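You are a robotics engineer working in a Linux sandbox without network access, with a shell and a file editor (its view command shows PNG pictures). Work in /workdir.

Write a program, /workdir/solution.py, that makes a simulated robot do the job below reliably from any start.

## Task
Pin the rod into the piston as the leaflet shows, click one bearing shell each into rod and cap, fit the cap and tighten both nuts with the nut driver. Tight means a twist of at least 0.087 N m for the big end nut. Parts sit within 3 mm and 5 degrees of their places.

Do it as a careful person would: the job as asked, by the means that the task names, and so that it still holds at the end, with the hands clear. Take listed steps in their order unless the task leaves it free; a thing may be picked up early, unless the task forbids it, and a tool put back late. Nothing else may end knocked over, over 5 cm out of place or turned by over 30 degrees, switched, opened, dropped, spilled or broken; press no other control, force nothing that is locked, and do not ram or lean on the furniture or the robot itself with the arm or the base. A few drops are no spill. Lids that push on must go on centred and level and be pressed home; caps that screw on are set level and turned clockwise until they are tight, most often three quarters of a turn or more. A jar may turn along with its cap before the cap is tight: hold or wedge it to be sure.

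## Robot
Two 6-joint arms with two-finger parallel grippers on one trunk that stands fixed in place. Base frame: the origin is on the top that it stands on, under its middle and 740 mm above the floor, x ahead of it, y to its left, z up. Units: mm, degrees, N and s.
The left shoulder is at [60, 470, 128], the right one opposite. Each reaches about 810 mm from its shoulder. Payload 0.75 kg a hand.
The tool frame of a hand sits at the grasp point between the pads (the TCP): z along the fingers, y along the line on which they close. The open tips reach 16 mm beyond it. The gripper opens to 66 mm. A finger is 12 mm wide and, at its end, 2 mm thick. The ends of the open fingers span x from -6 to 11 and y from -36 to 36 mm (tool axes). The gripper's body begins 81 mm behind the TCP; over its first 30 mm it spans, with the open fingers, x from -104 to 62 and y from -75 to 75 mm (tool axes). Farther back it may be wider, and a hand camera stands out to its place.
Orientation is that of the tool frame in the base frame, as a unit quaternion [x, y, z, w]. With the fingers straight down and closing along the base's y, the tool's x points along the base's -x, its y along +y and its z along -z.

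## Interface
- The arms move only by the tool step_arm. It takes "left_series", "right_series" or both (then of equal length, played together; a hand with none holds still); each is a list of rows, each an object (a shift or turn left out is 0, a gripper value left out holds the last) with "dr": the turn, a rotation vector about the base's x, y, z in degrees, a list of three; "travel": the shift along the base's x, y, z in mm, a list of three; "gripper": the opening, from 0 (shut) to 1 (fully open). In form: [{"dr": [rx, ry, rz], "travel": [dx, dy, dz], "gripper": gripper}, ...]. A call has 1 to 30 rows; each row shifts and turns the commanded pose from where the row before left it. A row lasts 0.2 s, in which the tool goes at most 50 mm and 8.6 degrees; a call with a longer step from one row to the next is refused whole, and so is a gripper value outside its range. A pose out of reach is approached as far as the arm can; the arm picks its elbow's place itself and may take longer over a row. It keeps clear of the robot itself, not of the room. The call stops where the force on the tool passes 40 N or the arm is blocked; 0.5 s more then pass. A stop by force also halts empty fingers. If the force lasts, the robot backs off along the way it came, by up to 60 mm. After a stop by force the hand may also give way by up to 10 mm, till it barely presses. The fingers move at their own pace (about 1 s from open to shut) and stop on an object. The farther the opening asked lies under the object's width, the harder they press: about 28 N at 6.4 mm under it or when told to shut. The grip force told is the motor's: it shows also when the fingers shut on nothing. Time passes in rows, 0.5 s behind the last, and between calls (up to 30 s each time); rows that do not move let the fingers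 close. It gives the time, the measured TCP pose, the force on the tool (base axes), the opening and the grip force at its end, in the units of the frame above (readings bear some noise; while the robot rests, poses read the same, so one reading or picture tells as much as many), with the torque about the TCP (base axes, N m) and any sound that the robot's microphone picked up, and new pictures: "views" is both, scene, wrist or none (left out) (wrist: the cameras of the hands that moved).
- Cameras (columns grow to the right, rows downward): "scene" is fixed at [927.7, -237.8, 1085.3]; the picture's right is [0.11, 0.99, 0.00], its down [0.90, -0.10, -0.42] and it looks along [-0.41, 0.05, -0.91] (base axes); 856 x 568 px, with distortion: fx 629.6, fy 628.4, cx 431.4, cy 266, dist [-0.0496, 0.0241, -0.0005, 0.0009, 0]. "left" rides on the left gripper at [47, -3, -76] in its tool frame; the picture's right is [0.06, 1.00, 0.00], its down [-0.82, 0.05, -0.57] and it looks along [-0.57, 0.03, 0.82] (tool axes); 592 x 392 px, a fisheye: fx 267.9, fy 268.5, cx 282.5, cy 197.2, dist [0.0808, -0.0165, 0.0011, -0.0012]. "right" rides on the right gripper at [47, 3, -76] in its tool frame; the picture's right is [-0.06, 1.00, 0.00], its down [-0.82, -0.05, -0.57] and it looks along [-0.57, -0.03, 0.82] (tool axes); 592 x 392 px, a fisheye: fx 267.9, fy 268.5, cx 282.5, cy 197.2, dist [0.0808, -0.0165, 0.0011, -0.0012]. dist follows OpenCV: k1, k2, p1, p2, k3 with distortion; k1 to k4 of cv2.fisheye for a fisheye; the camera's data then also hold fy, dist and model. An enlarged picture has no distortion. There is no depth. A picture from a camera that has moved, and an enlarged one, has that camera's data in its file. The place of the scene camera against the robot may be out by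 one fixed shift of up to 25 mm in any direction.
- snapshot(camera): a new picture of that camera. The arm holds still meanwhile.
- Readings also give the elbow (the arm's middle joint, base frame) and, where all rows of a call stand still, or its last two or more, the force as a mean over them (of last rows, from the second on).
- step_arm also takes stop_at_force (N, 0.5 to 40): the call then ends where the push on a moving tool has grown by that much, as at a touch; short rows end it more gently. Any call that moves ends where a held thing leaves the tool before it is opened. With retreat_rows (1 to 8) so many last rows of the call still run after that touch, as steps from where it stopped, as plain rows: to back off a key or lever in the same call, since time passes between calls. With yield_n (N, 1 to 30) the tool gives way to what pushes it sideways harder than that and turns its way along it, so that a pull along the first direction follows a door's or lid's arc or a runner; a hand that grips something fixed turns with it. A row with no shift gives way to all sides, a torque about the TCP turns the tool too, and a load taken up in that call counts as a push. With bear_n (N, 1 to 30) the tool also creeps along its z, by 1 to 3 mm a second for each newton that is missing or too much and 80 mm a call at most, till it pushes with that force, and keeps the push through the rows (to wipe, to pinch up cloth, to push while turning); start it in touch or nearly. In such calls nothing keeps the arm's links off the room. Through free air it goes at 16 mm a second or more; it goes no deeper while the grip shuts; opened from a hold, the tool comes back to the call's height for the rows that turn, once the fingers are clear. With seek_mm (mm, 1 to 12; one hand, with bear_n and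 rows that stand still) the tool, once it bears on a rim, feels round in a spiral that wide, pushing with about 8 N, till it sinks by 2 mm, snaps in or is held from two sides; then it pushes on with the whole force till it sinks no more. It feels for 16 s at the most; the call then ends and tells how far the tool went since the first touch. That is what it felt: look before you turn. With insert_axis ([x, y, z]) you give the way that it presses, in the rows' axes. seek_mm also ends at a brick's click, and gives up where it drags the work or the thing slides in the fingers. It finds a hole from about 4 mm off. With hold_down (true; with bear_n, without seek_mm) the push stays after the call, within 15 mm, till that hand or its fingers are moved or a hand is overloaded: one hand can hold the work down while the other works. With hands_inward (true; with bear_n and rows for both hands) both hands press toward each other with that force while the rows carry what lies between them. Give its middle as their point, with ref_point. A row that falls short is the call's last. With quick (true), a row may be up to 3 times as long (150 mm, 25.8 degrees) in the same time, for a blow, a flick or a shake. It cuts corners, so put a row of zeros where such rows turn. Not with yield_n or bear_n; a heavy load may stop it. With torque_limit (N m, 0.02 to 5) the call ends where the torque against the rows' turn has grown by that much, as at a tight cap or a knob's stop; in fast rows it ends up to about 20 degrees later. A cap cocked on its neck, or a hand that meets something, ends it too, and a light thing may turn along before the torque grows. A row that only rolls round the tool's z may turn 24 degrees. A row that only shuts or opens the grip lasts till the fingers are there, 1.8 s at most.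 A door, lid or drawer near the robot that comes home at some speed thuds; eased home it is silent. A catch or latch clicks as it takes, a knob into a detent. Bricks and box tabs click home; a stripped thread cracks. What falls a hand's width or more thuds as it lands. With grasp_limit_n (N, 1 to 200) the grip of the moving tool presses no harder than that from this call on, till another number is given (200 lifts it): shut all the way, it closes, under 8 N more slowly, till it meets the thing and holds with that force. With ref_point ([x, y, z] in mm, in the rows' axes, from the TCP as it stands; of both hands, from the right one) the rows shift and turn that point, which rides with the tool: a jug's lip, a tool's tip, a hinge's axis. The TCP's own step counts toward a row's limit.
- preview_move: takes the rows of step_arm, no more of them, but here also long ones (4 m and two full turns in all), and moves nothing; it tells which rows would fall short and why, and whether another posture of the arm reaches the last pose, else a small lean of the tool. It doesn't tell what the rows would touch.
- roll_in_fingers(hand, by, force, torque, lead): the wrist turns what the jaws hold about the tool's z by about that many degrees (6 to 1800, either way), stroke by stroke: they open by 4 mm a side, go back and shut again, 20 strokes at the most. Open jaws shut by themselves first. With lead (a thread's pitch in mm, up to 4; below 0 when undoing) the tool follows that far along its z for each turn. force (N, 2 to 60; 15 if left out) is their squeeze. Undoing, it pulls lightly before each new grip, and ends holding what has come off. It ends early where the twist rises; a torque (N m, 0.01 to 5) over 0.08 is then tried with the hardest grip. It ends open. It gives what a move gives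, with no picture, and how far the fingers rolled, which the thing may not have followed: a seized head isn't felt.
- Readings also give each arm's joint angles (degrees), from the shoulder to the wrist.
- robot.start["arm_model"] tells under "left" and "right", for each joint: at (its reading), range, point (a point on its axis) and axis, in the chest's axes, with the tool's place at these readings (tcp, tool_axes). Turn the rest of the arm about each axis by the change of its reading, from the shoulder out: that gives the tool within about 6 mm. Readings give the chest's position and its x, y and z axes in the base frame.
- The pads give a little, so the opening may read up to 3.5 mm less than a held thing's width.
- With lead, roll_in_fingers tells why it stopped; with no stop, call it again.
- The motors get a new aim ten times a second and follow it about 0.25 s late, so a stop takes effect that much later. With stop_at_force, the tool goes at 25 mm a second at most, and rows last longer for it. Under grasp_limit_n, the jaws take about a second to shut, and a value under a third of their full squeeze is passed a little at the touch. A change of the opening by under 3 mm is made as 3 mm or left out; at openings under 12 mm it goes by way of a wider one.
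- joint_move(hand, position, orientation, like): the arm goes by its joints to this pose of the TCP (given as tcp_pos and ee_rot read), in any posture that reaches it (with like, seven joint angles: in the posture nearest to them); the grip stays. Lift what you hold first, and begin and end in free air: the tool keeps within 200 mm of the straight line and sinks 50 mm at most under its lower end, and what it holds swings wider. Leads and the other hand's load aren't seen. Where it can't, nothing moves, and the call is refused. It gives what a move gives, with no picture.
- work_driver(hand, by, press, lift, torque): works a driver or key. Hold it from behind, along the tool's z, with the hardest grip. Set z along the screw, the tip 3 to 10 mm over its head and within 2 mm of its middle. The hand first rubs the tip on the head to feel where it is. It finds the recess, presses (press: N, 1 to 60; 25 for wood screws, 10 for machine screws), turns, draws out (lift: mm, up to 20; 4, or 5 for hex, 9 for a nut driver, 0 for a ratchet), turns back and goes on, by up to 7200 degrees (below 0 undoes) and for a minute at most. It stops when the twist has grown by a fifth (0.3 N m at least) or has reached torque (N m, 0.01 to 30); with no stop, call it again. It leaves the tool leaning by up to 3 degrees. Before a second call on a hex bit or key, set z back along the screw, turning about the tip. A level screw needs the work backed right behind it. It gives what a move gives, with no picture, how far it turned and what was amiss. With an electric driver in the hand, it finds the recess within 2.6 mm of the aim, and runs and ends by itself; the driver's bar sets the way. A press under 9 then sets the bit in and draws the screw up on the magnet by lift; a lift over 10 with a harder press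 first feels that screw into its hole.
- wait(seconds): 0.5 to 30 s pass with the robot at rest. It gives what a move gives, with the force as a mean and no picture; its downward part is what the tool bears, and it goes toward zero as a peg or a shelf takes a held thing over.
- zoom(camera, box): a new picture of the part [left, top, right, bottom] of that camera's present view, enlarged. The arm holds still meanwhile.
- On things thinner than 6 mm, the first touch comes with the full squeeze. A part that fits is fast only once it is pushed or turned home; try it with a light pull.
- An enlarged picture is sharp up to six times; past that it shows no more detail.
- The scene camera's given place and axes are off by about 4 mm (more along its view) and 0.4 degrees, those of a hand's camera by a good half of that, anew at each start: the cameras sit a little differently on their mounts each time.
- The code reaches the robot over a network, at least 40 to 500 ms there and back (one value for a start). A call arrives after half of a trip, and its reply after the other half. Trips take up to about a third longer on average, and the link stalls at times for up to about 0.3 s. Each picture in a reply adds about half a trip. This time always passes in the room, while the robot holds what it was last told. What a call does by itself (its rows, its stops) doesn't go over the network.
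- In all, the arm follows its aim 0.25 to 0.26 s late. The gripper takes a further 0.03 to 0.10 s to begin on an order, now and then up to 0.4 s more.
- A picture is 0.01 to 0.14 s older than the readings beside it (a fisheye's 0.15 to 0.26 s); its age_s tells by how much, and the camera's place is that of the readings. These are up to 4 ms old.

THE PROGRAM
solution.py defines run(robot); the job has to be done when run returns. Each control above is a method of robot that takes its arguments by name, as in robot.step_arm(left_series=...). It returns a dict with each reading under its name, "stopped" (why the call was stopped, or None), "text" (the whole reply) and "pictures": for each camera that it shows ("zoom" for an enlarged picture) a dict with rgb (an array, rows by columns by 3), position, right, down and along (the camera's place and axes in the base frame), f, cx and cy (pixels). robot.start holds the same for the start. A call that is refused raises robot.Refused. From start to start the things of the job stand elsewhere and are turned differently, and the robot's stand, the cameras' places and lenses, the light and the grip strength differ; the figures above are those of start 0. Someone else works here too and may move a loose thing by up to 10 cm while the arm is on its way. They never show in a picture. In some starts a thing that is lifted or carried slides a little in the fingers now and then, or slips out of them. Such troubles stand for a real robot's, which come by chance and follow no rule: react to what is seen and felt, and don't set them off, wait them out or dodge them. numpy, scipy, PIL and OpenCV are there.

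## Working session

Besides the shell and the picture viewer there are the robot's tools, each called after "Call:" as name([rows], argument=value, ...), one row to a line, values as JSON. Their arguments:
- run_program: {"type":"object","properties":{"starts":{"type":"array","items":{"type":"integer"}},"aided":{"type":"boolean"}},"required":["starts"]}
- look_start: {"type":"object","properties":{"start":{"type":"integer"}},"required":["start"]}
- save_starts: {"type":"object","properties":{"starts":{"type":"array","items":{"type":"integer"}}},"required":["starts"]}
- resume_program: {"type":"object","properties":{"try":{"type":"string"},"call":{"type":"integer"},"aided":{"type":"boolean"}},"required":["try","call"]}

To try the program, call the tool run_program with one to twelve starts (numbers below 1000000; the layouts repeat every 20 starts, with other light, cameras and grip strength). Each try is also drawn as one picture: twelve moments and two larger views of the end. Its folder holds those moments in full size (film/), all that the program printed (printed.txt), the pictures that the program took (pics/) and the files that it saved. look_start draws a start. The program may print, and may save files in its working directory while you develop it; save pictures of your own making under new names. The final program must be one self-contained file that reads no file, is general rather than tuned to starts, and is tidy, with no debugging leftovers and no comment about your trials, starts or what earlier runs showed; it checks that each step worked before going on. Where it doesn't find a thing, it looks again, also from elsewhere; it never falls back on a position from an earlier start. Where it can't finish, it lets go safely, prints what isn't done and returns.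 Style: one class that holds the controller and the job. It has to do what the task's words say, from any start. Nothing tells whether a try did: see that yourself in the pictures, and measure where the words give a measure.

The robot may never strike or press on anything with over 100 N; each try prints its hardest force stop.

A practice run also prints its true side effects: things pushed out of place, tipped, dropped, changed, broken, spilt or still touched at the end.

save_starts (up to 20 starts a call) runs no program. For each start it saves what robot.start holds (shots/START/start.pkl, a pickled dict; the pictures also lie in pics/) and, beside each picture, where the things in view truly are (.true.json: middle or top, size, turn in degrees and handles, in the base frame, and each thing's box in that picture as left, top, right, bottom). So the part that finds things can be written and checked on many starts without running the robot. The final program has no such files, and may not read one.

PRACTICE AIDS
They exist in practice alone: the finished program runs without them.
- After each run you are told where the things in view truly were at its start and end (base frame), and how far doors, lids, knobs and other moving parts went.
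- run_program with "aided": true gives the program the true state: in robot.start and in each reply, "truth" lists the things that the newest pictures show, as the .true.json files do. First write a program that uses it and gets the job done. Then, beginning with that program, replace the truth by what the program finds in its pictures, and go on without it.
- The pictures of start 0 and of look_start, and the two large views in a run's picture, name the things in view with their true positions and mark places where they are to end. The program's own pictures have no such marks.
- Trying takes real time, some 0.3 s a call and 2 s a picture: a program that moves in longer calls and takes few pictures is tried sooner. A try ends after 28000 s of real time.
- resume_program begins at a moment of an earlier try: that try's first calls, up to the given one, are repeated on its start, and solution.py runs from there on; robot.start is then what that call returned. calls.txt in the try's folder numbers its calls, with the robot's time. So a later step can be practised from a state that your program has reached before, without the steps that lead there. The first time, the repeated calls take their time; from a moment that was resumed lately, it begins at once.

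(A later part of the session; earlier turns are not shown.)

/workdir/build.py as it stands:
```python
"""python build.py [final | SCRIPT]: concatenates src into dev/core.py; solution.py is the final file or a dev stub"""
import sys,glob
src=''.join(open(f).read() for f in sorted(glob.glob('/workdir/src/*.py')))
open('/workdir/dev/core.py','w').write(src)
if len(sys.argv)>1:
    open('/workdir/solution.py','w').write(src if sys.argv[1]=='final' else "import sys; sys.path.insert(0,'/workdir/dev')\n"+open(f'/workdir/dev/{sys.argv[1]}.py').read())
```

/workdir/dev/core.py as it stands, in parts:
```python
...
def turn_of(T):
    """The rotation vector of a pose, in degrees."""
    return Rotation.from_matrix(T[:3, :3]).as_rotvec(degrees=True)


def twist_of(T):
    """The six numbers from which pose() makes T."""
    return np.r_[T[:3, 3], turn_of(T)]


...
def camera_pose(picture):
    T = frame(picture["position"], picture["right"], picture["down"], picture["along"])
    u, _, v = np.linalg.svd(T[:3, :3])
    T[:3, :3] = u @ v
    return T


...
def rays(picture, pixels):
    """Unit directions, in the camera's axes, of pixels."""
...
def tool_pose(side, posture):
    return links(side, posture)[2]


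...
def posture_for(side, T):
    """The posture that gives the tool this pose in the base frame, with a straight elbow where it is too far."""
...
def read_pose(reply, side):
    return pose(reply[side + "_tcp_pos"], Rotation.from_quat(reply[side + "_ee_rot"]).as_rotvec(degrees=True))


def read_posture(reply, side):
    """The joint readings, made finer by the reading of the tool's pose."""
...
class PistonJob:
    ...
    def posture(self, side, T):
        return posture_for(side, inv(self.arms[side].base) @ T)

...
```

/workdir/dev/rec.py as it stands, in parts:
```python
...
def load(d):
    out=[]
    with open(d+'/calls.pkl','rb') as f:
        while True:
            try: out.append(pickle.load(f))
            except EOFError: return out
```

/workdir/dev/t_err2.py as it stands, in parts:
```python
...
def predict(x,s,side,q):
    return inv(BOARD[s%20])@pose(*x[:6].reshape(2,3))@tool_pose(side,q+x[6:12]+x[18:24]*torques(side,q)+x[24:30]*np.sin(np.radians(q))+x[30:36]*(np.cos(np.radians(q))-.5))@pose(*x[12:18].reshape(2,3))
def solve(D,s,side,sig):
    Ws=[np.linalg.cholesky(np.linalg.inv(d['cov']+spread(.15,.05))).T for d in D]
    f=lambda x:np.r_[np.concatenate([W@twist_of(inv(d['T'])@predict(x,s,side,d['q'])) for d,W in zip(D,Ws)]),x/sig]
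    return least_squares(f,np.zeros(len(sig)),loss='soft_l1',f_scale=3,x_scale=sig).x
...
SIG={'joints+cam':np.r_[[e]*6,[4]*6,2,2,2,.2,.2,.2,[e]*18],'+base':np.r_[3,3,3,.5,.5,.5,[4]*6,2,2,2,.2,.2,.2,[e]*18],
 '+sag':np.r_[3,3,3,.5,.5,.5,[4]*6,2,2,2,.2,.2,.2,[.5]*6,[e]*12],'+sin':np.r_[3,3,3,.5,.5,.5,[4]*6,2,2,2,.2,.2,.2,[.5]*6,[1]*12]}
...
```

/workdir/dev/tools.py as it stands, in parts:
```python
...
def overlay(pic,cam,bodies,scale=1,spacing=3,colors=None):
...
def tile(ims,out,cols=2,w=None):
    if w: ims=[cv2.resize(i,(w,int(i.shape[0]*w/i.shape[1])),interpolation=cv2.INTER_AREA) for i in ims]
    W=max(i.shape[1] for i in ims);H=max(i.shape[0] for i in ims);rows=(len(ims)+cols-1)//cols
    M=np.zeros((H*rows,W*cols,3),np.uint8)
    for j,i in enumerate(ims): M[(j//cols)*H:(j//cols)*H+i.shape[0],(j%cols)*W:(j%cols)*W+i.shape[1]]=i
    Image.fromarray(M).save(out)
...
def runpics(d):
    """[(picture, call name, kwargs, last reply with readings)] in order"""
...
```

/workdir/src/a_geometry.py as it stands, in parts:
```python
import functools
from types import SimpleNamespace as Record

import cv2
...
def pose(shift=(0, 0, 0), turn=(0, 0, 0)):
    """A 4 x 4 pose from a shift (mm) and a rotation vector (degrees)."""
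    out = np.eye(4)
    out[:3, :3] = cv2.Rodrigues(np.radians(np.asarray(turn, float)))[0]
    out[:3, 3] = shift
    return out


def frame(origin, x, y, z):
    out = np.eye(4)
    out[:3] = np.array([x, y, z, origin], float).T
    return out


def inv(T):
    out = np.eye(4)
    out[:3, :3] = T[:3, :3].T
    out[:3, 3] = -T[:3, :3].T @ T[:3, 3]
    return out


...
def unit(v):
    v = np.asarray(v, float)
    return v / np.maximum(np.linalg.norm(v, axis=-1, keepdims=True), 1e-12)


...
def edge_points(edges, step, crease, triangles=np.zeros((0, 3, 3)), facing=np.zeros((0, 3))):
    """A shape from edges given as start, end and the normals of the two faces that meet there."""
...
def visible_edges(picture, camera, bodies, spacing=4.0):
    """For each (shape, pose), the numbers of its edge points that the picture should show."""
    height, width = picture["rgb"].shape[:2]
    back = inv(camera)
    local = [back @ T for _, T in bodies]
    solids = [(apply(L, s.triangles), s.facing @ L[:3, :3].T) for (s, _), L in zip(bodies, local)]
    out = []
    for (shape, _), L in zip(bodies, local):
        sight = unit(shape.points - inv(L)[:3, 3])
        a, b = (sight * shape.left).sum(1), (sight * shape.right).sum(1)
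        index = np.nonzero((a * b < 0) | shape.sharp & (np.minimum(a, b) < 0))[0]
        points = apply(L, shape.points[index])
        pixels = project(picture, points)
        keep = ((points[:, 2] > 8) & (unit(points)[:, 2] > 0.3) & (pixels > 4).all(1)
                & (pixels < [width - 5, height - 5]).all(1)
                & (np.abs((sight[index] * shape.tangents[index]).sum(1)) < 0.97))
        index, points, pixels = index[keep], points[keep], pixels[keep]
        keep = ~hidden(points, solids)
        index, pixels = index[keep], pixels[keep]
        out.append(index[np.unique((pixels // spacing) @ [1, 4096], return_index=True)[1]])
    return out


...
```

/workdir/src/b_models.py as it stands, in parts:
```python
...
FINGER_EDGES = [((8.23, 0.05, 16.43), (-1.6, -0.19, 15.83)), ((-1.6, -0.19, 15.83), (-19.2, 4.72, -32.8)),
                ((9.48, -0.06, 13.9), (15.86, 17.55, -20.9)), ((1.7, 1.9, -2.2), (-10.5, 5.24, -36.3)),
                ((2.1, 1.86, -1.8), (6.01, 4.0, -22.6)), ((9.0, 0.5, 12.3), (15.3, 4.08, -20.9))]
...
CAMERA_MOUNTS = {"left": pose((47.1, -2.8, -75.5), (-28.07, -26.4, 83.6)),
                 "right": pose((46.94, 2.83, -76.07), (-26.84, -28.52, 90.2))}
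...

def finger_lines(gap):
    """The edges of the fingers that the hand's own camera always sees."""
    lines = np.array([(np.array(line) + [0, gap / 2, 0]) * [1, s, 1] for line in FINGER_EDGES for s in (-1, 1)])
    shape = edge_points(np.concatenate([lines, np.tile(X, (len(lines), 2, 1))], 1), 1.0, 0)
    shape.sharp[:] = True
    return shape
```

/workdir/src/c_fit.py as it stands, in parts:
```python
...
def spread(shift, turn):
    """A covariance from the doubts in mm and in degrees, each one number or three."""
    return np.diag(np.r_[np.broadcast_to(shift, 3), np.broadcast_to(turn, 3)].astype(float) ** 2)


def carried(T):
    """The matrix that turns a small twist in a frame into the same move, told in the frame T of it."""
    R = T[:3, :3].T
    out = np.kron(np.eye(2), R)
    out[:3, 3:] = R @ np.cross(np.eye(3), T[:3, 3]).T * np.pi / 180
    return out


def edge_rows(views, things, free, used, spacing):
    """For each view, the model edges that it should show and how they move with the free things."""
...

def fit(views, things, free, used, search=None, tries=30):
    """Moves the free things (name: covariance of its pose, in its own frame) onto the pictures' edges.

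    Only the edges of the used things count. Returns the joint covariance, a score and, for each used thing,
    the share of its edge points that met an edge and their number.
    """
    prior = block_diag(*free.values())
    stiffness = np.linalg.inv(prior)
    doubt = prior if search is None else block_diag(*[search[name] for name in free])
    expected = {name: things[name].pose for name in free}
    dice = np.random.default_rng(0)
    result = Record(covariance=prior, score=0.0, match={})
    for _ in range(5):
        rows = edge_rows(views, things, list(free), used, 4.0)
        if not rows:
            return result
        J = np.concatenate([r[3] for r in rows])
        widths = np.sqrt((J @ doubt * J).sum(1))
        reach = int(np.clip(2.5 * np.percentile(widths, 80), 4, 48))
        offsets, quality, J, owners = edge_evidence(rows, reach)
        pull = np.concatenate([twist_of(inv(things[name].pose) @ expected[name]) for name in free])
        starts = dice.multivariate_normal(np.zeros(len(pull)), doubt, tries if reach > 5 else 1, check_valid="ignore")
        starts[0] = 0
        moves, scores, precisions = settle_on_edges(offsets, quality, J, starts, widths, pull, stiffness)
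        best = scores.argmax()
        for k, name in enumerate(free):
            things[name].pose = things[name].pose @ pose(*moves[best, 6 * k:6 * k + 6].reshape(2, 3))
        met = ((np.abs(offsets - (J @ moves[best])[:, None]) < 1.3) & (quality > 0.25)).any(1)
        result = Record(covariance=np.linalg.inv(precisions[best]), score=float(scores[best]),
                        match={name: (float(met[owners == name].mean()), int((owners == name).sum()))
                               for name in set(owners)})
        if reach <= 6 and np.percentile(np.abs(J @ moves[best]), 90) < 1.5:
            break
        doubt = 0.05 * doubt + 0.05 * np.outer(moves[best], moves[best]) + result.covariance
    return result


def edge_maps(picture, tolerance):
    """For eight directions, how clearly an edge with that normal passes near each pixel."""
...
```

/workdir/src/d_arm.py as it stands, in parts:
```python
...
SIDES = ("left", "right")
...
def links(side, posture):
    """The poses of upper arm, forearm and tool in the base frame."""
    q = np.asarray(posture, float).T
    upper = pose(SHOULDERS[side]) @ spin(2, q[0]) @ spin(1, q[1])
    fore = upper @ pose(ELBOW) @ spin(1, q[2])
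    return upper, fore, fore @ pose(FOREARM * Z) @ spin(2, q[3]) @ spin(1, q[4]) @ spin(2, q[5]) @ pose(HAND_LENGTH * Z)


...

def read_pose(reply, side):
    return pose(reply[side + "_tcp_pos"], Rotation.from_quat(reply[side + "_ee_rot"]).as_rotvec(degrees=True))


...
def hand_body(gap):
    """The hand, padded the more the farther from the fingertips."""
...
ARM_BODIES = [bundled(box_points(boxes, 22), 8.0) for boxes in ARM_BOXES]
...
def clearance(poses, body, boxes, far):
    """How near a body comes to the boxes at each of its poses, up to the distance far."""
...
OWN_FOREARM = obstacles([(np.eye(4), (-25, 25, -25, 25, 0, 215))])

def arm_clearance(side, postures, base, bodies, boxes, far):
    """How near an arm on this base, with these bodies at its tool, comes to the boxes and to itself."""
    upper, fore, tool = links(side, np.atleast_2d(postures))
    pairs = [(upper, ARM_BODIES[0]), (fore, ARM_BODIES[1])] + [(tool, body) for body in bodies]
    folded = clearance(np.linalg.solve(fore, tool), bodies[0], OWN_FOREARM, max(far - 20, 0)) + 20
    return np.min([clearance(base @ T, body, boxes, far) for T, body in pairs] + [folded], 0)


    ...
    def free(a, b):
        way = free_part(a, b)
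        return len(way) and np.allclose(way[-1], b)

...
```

View /workdir/pics/m.png

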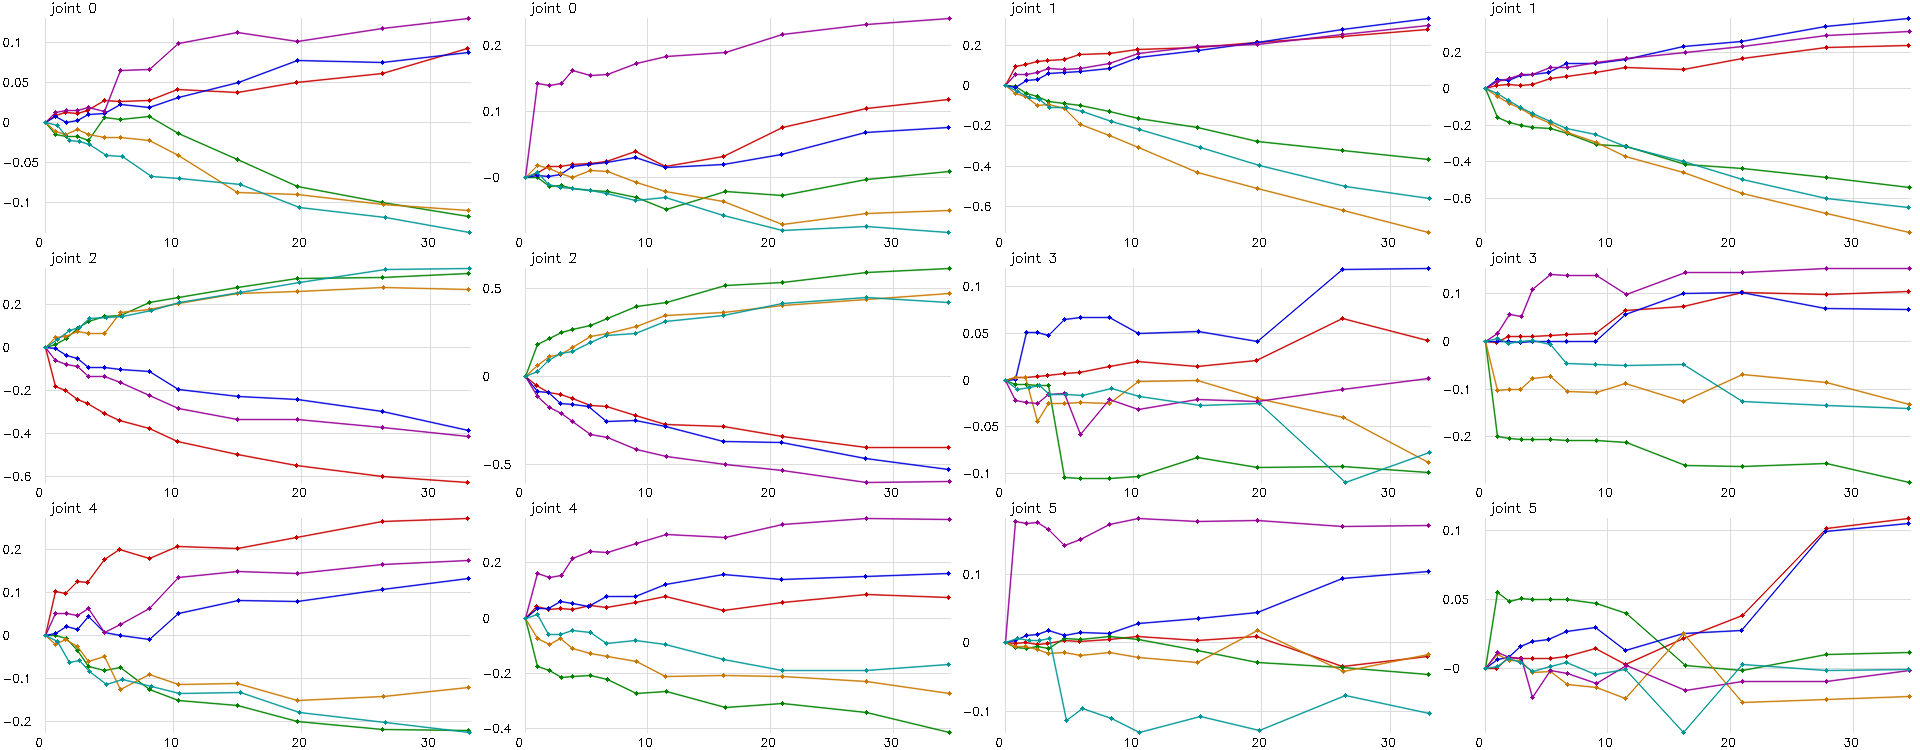

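```bash
cd /workdir/dev && cat > t_ctl5.py <<'E'
from t_err2 import *
for side in SIDES:
    C=[c for c in load('/workdir/runs/007_start0') if c[0]>0][-36:]
    for k,nm in enumerate(('1 row','1 row+3','6 rows')):
        P=[read_pose(c[3],side) for c in C[12*k:12*k+12]]
        D=np.array([np.r_[b[:3,3]-a[:3,3],turn_of(b@inv(a))] for a,b in zip(P[1:],P[3:])]); print(side,nm,np.round(C[12*k+2][2][side+'_series'][0]['travel'],1),'sd/sqrt2',D.std(0)/1.414)
    C=[c for c in load('/workdir/runs/008_start0') if c[0]>0][-84:]
    for k in range(7):
        c=C[12*k+2:12*k+12]; P=[read_pose(x[3],side) for x in c]
        D=np.array([np.r_[b[:3,3]-a[:3,3],turn_of(b@inv(a))] for a,b in zip(P[2:],P[3:])]); rows=c[0][2][side+'_series']
        print(side,rows[0]['travel'][1],len(rows),'mean',D.mean(0),'sd',D.std(0))
        if k in(2,4,6): print('      y',D[:,1])
E
python t_ctl5.py
```

```text
left 1 row [21.3 27.4 -9.9] sd/sqrt2 [1.46 1.61 1.3  0.16 0.19 0.13]
left 1 row+3 [21.3 27.4 -9.9] sd/sqrt2 [0.49 0.86 0.59 0.08 0.13 0.16]
left 6 rows [ 3.7  4.4 -1.7] sd/sqrt2 [1.17 0.79 0.42 0.12 0.12 0.07]
left 0.04 20 mean [ 0.04  0.09 -0.07  0.    0.02  0.02] sd [0.09 0.06 0.05 0.01 0.05 0.05]
left 0.1 10 mean [ 0.03  1.06 -0.61  0.05  0.06  0.01] sd [0.5  0.54 0.4  0.05 0.06 0.07]
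left 0.3 1 mean [ 0.09  0.26 -0.03  0.   -0.   -0.02] sd [0.21 0.35 0.05 0.06 0.02 0.07]
      y [0.1 0.8 0.  0.  0.1 0.  0.8]
left 0.3 5 mean [ 0.09  1.5  -0.7   0.03  0.06  0.  ] sd [0.43 0.76 0.83 0.09 0.11 0.07]
left 0.6 1 mean [ 0.    0.63 -0.3   0.03  0.05  0.02] sd [0.39 0.38 0.47 0.05 0.08 0.05]
      y [0.6 0.4 1.3 0.3 0.8 0.9 0.1]
left 0.6 3 mean [ 0.07  1.81 -0.69  0.04  0.08  0.  ] sd [0.56 0.35 0.55 0.07 0.11 0.08]
left 1.5 1 mean [-0.3   1.67 -0.64  0.05  0.11 -0.01] sd [0.59 0.54 0.67 0.09 0.1  0.05]
      y [1.1 2.  1.2 2.6 1.3 1.3 2.2]
right 1 row [ -8.1  34.9 -13.6] sd/sqrt2 [0.75 1.04 1.29 0.17 0.13 0.16]
right 1 row+3 [ -8.1  34.9 -13.6] sd/sqrt2 [1.91 0.9  1.59 0.11 0.14 0.15]
right 6 rows [-1.1  5.8 -2.3] sd/sqrt2 [0.83 0.63 0.67 0.14 0.07 0.11]
right 0.04 20 mean [-0.04  0.07 -0.01 -0.    0.02  0.02] sd [0.05 0.05 0.06 0.01 0.04 0.04]
right 0.1 10 mean [ 0.01  0.87  0.6   0.   -0.04 -0.02] sd [0.27 0.34 0.83 0.08 0.11 0.05]
right 0.3 1 mean [ 0.07  0.23  0.26  0.02 -0.02  0.  ] sd [0.15 0.24 0.12 0.04 0.04 0.06]
      y [ 0.1  0.7 -0.1  0.1  0.4  0.3  0.1]
right 0.3 5 mean [-0.03  1.47  0.83  0.02 -0.08  0.  ] sd [0.54 0.66 0.91 0.07 0.08 0.07]
right 0.6 1 mean [-0.07  0.39  0.07  0.02 -0.    0.  ] sd [0.13 0.36 0.05 0.04 0.   0.01]
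      y [0.3 0.9 1.  0.1 0.1 0.1 0.2]
right 0.6 3 mean [-0.07  1.94  0.56  0.02 -0.07  0.  ] sd [0.37 0.94 0.6  0.04 0.09 0.06]
right 1.5 1 mean [ 0.03  1.51  0.13  0.   -0.02 -0.02] sd [0.37 0.51 0.69 0.05 0.09 0.08]
      y [1.2 1.9 1.2 1.4 1.1 2.6 1.2]
```

```bash
cd /workdir/dev && cat > t_zoom.py <<'E'
from t_err2 import *
np.set_printoptions(precision=3,suppress=True,linewidth=220)
for s in (0,5,13):
    P=runpics(f'/workdir/runs/010_start{s}')
    for a,b in zip(P,P[1:]):
        if b[1]=='zoom':
            R=inv(camera_pose(a[0]))@camera_pose(b[0]); side=a[0]['cam']; q=read_posture(a[3],side)
            print(s,side,twist_of(R),R[:3,2],rays(a[0],[290,175])[0],R[:3,0],b[0]['f'],b[0]['cx'],b[0]['rgb'].shape,'| mount',twist_of(inv(CAMERA_MOUNTS[side])@inv(tool_pose(side,q))@camera_pose(a[0])).round(2))
E
python t_zoom.py
```

```text
0 left [-0.167  0.095 -0.115  0.001 -0.016 -0.024] [-0. -0.  1.] [ 0.028 -0.083  0.996] [ 1. -0.  0.] 326.0 279.8 (592, 592, 3) | mount [ 0.25  0.03 -0.54  0.06 -0.13  0.02]
0 left [ 0.     0.     0.    -0.011 -0.001 -0.002] [-0.  0.  1.] [ 0.028 -0.083  0.996] [ 1. -0.  0.] 326.0 279.8 (592, 592, 3) | mount [-0.57  0.04 -0.06 -0.14 -0.03 -0.1 ]
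0 right [-0.173  0.046  0.089 -0.004 -0.077 -0.045] [-0.001  0.     1.   ] [ 0.028 -0.083  0.996] [ 1.    -0.001  0.001] 326.0 279.8 (592, 592, 3) | mount [ 0.34  0.04  0.32  0.04 -0.07  0.01]
0 right [-0.074  0.182 -0.036  0.002 -0.015 -0.004] [-0. -0.  1.] [ 0.028 -0.083  0.996] [ 1. -0.  0.] 326.0 279.8 (592, 592, 3) | mount [ 0.11 -0.03  0.38  0.06 -0.02  0.04]
5 left [-0.02   0.119  0.074 -0.001  0.024  0.022] [0. 0. 1.] [ 0.028 -0.083  0.996] [ 1.  0. -0.] 326.0 279.8 (592, 592, 3) | mount [ 0.06 -0.59 -0.54 -0.16  0.02 -0.  ]
5 left [ 0.005  0.077  0.119 -0.044  0.04  -0.014] [0.001 0.001 1.   ] [ 0.028 -0.083  0.996] [ 1.    -0.    -0.001] 326.0 279.8 (592, 592, 3) | mount [-0.96  0.09 -0.44 -0.02  0.08 -0.01]
5 right [-0.026  0.117  0.075 -0.006 -0.006  0.01 ] [-0.  0.  1.] [ 0.028 -0.083  0.996] [1. 0. 0.] 326.0 279.8 (592, 592, 3) | mount [ 0.3  -0.07  0.2  -0.06  0.08  0.05]
5 right [ 0.005  0.077 -0.063 -0.006  0.005 -0.002] [0. 0. 1.] [ 0.028 -0.083  0.996] [ 1. -0. -0.] 326.0 279.8 (592, 592, 3) | mount [ 0.24  0.04  0.21 -0.07  0.06 -0.02]
13 left [ 0.096  0.016  0.023  0.     0.036 -0.   ] [ 0.001 -0.     1.   ] [ 0.028 -0.083  0.996] [ 1.    -0.    -0.001] 326.0 279.8 (592, 592, 3) | mount [-0.06  0.73  0.23 -0.09  0.05  0.03]
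13 left [-0.063 -0.015  0.076 -0.028  0.06  -0.081] [0.001 0.    1.   ] [ 0.028 -0.083  0.996] [ 1.    -0.001 -0.001] 326.0 279.8 (592, 592, 3) | mount [-0.46  0.02 -0.78 -0.1  -0.02 -0.03]
13 right [ 0.     0.     0.    -0.003 -0.011 -0.008] [-0.  0.  1.] [ 0.028 -0.083  0.996] [ 1. -0.  0.] 326.0 279.8 (592, 592, 3) | mount [ 0.01  0.01  0.13  0.01 -0.04 -0.02]
13 right [ 0.     0.     0.     0.001 -0.    -0.003] [-0. -0.  1.] [ 0.028 -0.083  0.996] [ 1. -0.  0.] 326.0 279.8 (592, 592, 3) | mount [ 0.15 -0.59 -0.22 -0.1   0.01  0.04]
```

```bash
cd /workdir/dev && cat > t_noise.py <<'E'
from t_err2 import *
for s in (0,5,13):
    A=pickle.load(open(f'err_{s}.pkl','rb')); P={p['call']:(p,r) for p,name,kw,r in runpics(f'/workdir/runs/010_start{s}')[3:]}
    for side in SIDES:
        D=[d for d in A if d['side']==side and d['name']!='zoom' and d['m']>.7 and np.trace(d['cov'][:3,:3])<.35]; o=[]
        for mode in ('joints','tcp','picture'):
            DD=[]
            for d in D:
                p,r=P[d['call']]
                q=d['q'] if mode=='joints' else posture_for(side,read_pose(r,side) if mode=='tcp' else camera_pose(p)@inv(CAMERA_MOUNTS[side]))
                DD.append(dict(d,q=q))
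            x=solve(DD,s,side,SIG['+base']); E=np.array([twist_of(inv(d['T'])@predict(x,s,side,d['q'])) for d in DD]); o.append(np.sqrt((E**2).mean(0)))
        print(s,side,len(D),*o)
for s,side in((0,'right'),(13,'left')):
    for p,name,kw,r in runpics(f'/workdir/runs/010_start{s}')[3:]:
        if p['cam']==side and name!='zoom':
            T=camera_pose(p)@inv(CAMERA_MOUNTS[side]); print(p['call'],p['age_s'],len(kw[side+'_series']),twist_of(inv(read_pose(r,side))@T),twist_of(inv(read_pose(r,side))@tool_pose(side,read_posture(r,side)))[:3])
    break
E
python t_noise.py
```

```text
0 left 13 [0.35 0.15 0.16 0.08 0.06 0.06] [0.32 0.17 0.19 0.1  0.06 0.06] [0.39 0.15 0.17 0.07 0.06 0.05]
0 right 21 [0.45 0.36 0.57 0.09 0.15 0.15] [0.46 0.35 0.6  0.11 0.17 0.15] [0.47 0.4  0.64 0.08 0.16 0.15]
5 left 21 [0.58 0.42 0.25 0.11 0.15 0.38] [0.57 0.41 0.26 0.11 0.16 0.38] [0.51 0.42 0.25 0.11 0.14 0.39]
5 right 25 [0.31 0.29 0.23 0.08 0.1  0.18] [0.3  0.3  0.25 0.1  0.1  0.18] [0.28 0.35 0.25 0.08 0.1  0.17]
13 left 17 [0.2  0.15 0.32 0.07 0.09 0.08] [0.21 0.17 0.35 0.07 0.1  0.09] [0.21 0.21 0.43 0.07 0.08 0.08]
13 right 25 [0.19 0.29 0.25 0.07 0.1  0.36] [0.19 0.3  0.25 0.08 0.11 0.37] [0.24 0.32 0.23 0.07 0.1  0.36]
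35 0.219 22 [ 0.12 -0.18  0.29 -0.02 -0.2   0.02] [0.03 0.11 0.07]
36 0.241 9 [ 0.28  0.01  0.13 -0.08 -0.06  0.14] [0.04 0.14 0.09]
37 0.239 15 [ 0.1   0.03 -0.12  0.04 -0.12  0.08] [-0.03  0.08  0.05]
38 0.233 16 [-0.03  0.32  0.33  0.08 -0.08  0.1 ] [-0.03 -0.    0.07]
39 0.237 16 [-0.23 -0.34  0.13  0.01  0.05  0.04] [ 0.01 -0.06 -0.01]
40 0.223 10 [-0.41 -0.06  0.41  0.16  0.05  0.04] [-0.02 -0.01  0.13]
41 0.242 9 [-0.28  0.13  0.27  0.    0.14  0.06] [-0.1 -0.1  0. ]
43 0.215 4 [-0.32 -0.11  0.23  0.09  0.05  0.05] [-0.02 -0.07  0.06]
44 0.212 5 [-0.5  -0.2   0.55  0.04  0.06  0.03] [-0.02 -0.1   0.06]
45 0.219 5 [-0.12 -0.08  0.61  0.03  0.12  0.11] [-0.04 -0.13  0.04]
46 0.223 5 [0.15 0.12 0.59 0.17 0.08 0.07] [-0.01  0.01  0.08]
47 0.236 6 [-0.06 -0.28  0.39  0.05  0.03  0.09] [ 0.01 -0.15  0.06]
48 0.239 7 [-0.14  0.    0.52  0.02  0.14  0.06] [-0.02 -0.09  0.01]
49 0.22 5 [-0.11 -0.23  0.33  0.12  0.09  0.08] [-0.   -0.07  0.08]
50 0.239 11 [0.   0.03 0.65 0.04 0.07 0.08] [ 0.06 -0.07  0.06]
51 0.216 17 [-0.27 -0.14  0.23 -0.02  0.1   0.05] [ 0.03 -0.04  0.06]
52 0.229 18 [-0.22  0.04  0.25  0.05  0.02  0.19] [-0.04  0.04  0.01]
53 0.243 19 [-0.12 -0.11  0.03 -0.06  0.08  0.04] [-0.08 -0.07 -0.01]
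54 0.226 20 [ 0.14 -0.17  0.01 -0.1  -0.07  0.03] [ 0.05 -0.11  0.06]
55 0.225 22 [-0.19  0.08  0.48 -0.01  0.11  0.04] [-0.08  0.01  0.11]
57 0.217 6 [-0.34 -0.09  0.3   0.04  0.06  0.04] [-0.17  0.03  0.16]
58 0.235 5 [-0.37 -0.34  0.27  0.06  0.08 -0.04] [-0.14 -0.    0.08]
59 0.235 5 [-0.19 -0.09  0.36  0.04  0.12 -0.  ] [-0.15  0.02  0.11]
60 0.242 5 [-0.25  0.05  0.57 -0.02  0.05  0.09] [-0.03 -0.    0.02]
61 0.23 4 [-0.19 -0.38  0.2  -0.03  0.05  0.01] [-0.05 -0.01  0.05]
62 0.225 11 [ 0.12  0.16  0.47  0.09  0.11 -0.07] [-0.05  0.06  0.03]
63 0.211 9 [-0.01 -0.09  0.25  0.06 -0.06 -0.02] [0.03 0.02 0.06]
64 0.234 9 [-0.33  0.13  0.37  0.02  0.09  0.06] [-0.12  0.05  0.14]
65 0.214 16 [-0.15 -0.08  0.31  0.01  0.05  0.08] [-0.06 -0.06  0.04]
```

```bash
cd /workdir
python - <<'E'
s=open('/workdir/src/d_arm.py').read()
s=s.replace('''def read_pose(reply, side):''','''def shoulder_load(posture):
    """About how many N m the arm's weight puts on the shoulder."""
    return 6.95 * np.sin(np.radians(posture[..., 1:2] + 9)) + 4.3 * np.sin(np.radians(posture[..., 1:3].sum(-1)))[..., None] + 0.5


def sag(posture):
    """How far the joints hang beyond their command."""
    return [0, 0, 0.2, 0, 0, 0] + shoulder_load(posture) * [0, 0.16, 0, 0, 0, 0]


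def slack(posture):
    """How far the command has to lead each joint before friction lets it move."""
    return [0.15, 0.12, 0.42, 0.13, 0.2, 0.12] + np.abs(shoulder_load(posture)) * [0, 0.085, 0, 0, 0, 0]


def point_motion(points):
    """The matrix from a small twist of a frame to the shifts of points in it."""
    return np.concatenate([carried(pose(point))[:3] for point in points])


def cheapest_correction(effect, error, doubt):
    """The joint moves that best remove an error, given that each joint that is moved lands with some doubt."""
    choices = np.array(list(itertools.product((0, 1), repeat=6)), float)
    gram = effect.T @ effect
    normal = gram * choices[:, None] * choices[:, :, None] + 0.02 * np.eye(6)
    moves = np.linalg.solve(normal, (choices * (gram @ error))[..., None])[..., 0]
    left = error - moves
    return moves[((left @ gram * left).sum(1) + doubt(moves) ** 2 * choices @ np.diag(gram))[1:].argmin() + 1]


def read_pose(reply, side):''')
s=s.replace('''    """How near an arm on this base, with these bodies at its tool, comes to the boxes and to itself."""
    upper, fore, tool = links(side, np.atleast_2d(postures))
    pairs = [(upper, ARM_BODIES[0]), (fore, ARM_BODIES[1])] + [(tool, body) for body in bodies]
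    folded = clearance(np.linalg.solve(fore, tool), bodies[0], OWN_FOREARM, max(far - 20, 0)) + 20
    return np.min([clearance(base @ T, body, boxes, far) for T, body in pairs] + [folded], 0)''','''    """How near the links of an arm on this base come to the boxes, or its hand to them."""
    upper, fore, tool = links(side, np.atleast_2d(postures))
    return np.min([clearance(base @ upper, ARM_BODIES[0], boxes, far), clearance(base @ fore, ARM_BODIES[1], boxes, far),
                   clearance(np.linalg.solve(fore, tool), hand_body(66), OWN_FOREARM, max(far - 20, 0)) + 20], 0)''').replace("def arm_clearance(side, postures, base, bodies, boxes, far):","def arm_clearance(side, postures, base, boxes, far):")
open('/workdir/src/d_arm.py','w').write(s)
s=open('/workdir/src/a_geometry.py').read()
s=s.replace("import functools\n","import functools\nimport itertools\n").replace("(unit(points)[:, 2] > 0.3)","(unit(points)[:, 2] > 0.47)")
open('/workdir/src/a_geometry.py','w').write(s)
s=open('/workdir/src/c_fit.py').read()
s=s.replace('''def fit(views, things, free, used, search=None, tries=30):
    """Moves the free things (name: covariance of its pose, in its own frame) onto the pictures' edges.

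    Only the edges of the used things count. Returns the joint covariance, a score and, for each used thing,
    the share of its edge points that met an edge and their number.
    """
    prior = block_diag(*free.values())
    stiffness = np.linalg.inv(prior)
    doubt = prior if search is None else block_diag(*[search[name] for name in free])
    expected = {name: things[name].pose for name in free}
    dice = np.random.default_rng(0)
    result = Record(covariance=prior, score=0.0, match={})
    for _ in range(5):
        rows = edge_rows(views, things, list(free), used, 4.0)
        if not rows:
            return result''','''def fit(views, things, free, prior, used, seed=0, tries=40):
    """Fits the free things to the pictures' edges; prior is the covariance of their twists, each in its own frame.

    Only the edges of the used things count, and a seed above 0 begins at a random place. Returns the poses, their
    twists and covariance, a score and, for each used thing, the share and the number of edge points that met an edge.
    """
    stiffness, doubt, dice = np.linalg.inv(prior), prior, np.random.default_rng(seed)
    expected = {name: things[name].pose for name in free}
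    things = {name: Record(**vars(thing)) for name, thing in things.items()}
    result = Record(covariance=prior, score=0.0, match={})
    if seed:
        doubt = prior / 2
        for name, twist in zip(free, dice.multivariate_normal(np.zeros(len(prior)), prior).reshape(-1, 2, 3)):
            things[name].pose = things[name].pose @ pose(*twist)
    for _ in range(5):
        rows = edge_rows(views, things, free, used, 4.0)
        if not rows:
            break''')
s=s.replace('''        result = Record(covariance=np.linalg.inv(precisions[best]), score=float(scores[best]),
                        match={name: (float(met[owners == name].mean()), int((owners == name).sum()))
                               for name in set(owners)})''','''        result = Record(covariance=np.linalg.inv(precisions[best]), score=float(scores[best]),
                        match={name: (float(met[owners == name].mean()), int(met[owners == name].sum()))
                               for name in set(owners)})''')
s=s.replace('''result.covariance
    return result
''','''result.covariance
    result.poses = {name: things[name].pose for name in free}
    result.twists = np.concatenate([twist_of(inv(expected[name]) @ things[name].pose) for name in free])
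    return result
''')
open('/workdir/src/c_fit.py','w').write(s)
s=open('/workdir/src/b_models.py').read()
i=s.index('def finger_lines(gap)')
s=s[:i]+'''def finger_lines(gap):
    """The edges of the fingers that the hand's own camera always sees."""
    lines = np.array([(np.array(line) + [0, gap / 2, 0]) * [1, s, 1] for line in FINGER_EDGES for s in (-1, 1)])
    shape = edge_points(np.concatenate([lines, np.tile(X, (len(lines), 2, 1))], 1), 1.0, 0)
    shape.left = shape.right = unit(CAMERA_MOUNTS["left"][:3, 3] - shape.points)
    shape.sharp[:] = True
    return shape
'''
open('/workdir/src/b_models.py','w').write(s)
E
python build.py; cd dev; cat > t_fing.py <<'E'
from t_err2 import *
ims=[]
for s in (0,1,3,4,6,7,12,13,17,19):
    P=runpics(f'/workdir/runs/009_start{s}')[3:]
    for side in SIDES:
        o=[]
        for p,name,kw,r in [x for x in P if x[0]['cam']==side][:2]:
            g=r[side+'_finger_gap']; t={'h':Record(pose=np.eye(4),parent=None,shape=finger_lines(g)),'c':Record(pose=CAMERA_MOUNTS[side],parent='h',shape=None)}
            res=fit([Record(picture=p,carrier='c',mount=np.eye(4))],t,['c'],spread(2.2,.2),{'h'},tries=100)
            tw=twist_of(res.poses['c']@inv(CAMERA_MOUNTS[side])); o.append(f"{res.poses['c'][:3,3]-CAMERA_MOUNTS[side][:3,3]} {res.match['h'][0]:.2f} sd {np.sqrt(np.diag(res.covariance))[:3]}")
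            if s in (0,13): ims.append(overlay(p,res.poses['c'],[(t['h'].shape,np.eye(4))],1,5))
        print(s,side,*o)
tile(ims,'/workdir/pics/m.png',4,480)
E
python t_fing.py
```

```text
0 left [ 0.98 -2.32 -1.44] 0.89 sd [0.29 0.24 0.19] [ 0.95 -2.38 -1.39] 0.96 sd [0.26 0.26 0.3 ]
0 right [-0.8  -0.57  1.32] 0.89 sd [0.26 0.22 0.18] [-0.74 -0.59  1.34] 0.94 sd [0.25 0.25 0.29]
1 left [-0.65 -0.94 -3.65] 0.94 sd [0.28 0.25 0.19] [-0.73 -0.84 -3.51] 0.93 sd [0.26 0.27 0.31]
1 right [ 0.6  -1.17  3.97] 0.97 sd [0.25 0.21 0.16] [ 0.61 -1.28  3.89] 0.99 sd [0.23 0.24 0.26]
3 left [ 0.32  0.26 -1.59] 0.96 sd [0.26 0.23 0.17] [ 0.27  0.31 -1.66] 0.98 sd [0.25 0.26 0.29]
3 right [ 0.14  1.23 -0.64] 0.92 sd [0.27 0.23 0.18] [ 0.16  1.19 -0.55] 0.96 sd [0.24 0.25 0.29]
4 left [-1.48  3.76 -0.24] 0.93 sd [0.26 0.23 0.17] [-1.54  3.9  -0.02] 0.90 sd [0.25 0.25 0.31]
4 right [ 0.18 -0.02 -0.91] 0.99 sd [0.25 0.23 0.17] [ 0.16 -0.13 -0.95] 0.99 sd [0.24 0.26 0.27]
6 left [ 4.67 -1.6  -1.03] 0.89 sd [0.29 0.25 0.2 ] [ 4.58 -1.61 -1.17] 0.91 sd [0.27 0.27 0.32]
6 right [ 4.52  0.61 -3.59] 0.98 sd [0.28 0.25 0.19] [ 4.48  0.55 -3.56] 0.95 sd [0.27 0.29 0.32]
7 left [0.14 1.04 1.78] 0.97 sd [0.25 0.21 0.16] [0.27 1.11 1.44] 0.99 sd [0.24 0.25 0.27]
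7 right [ 0.95 -1.36 -0.4 ] 0.99 sd [0.25 0.23 0.16] [ 1.05 -1.41 -0.68] 1.00 sd [0.24 0.25 0.28]
12 left [-0.35 -0.01  3.8 ] 0.91 sd [0.26 0.21 0.16] [-0.38  0.11  3.64] 0.97 sd [0.24 0.24 0.27]
12 right [ 0.32 -1.01  2.29] 0.92 sd [0.26 0.22 0.17] [ 0.39 -1.06  2.29] 0.94 sd [0.24 0.24 0.28]
13 left [ 2.15 -1.06 -3.71] 0.94 sd [0.28 0.24 0.19] [ 2.17 -0.99 -3.78] 0.95 sd [0.27 0.27 0.32]
13 right [ 2.86 -0.23 -1.39] 0.92 sd [0.28 0.24 0.18] [ 2.86 -0.27 -1.53] 0.98 sd [0.26 0.27 0.29]
17 left [-1.19 -0.07 -1.33] 0.92 sd [0.27 0.23 0.19] [-1.27  0.07 -1.22] 0.92 sd [0.26 0.26 0.33]
17 right [-1.9  -0.75  1.56] 0.94 sd [0.25 0.21 0.16] [-1.88 -0.85  1.64] 0.98 sd [0.23 0.24 0.25]
19 left [-0.52 -1.28 -2.39] 0.87 sd [0.28 0.24 0.2 ] [-0.71 -1.2  -1.89] 0.99 sd [0.24 0.26 0.29]
19 right [-3.59 -0.55  1.82] 0.93 sd [0.25 0.22 0.17] [-3.71 -0.6   2.33] 0.97 sd [0.22 0.24 0.26]
```

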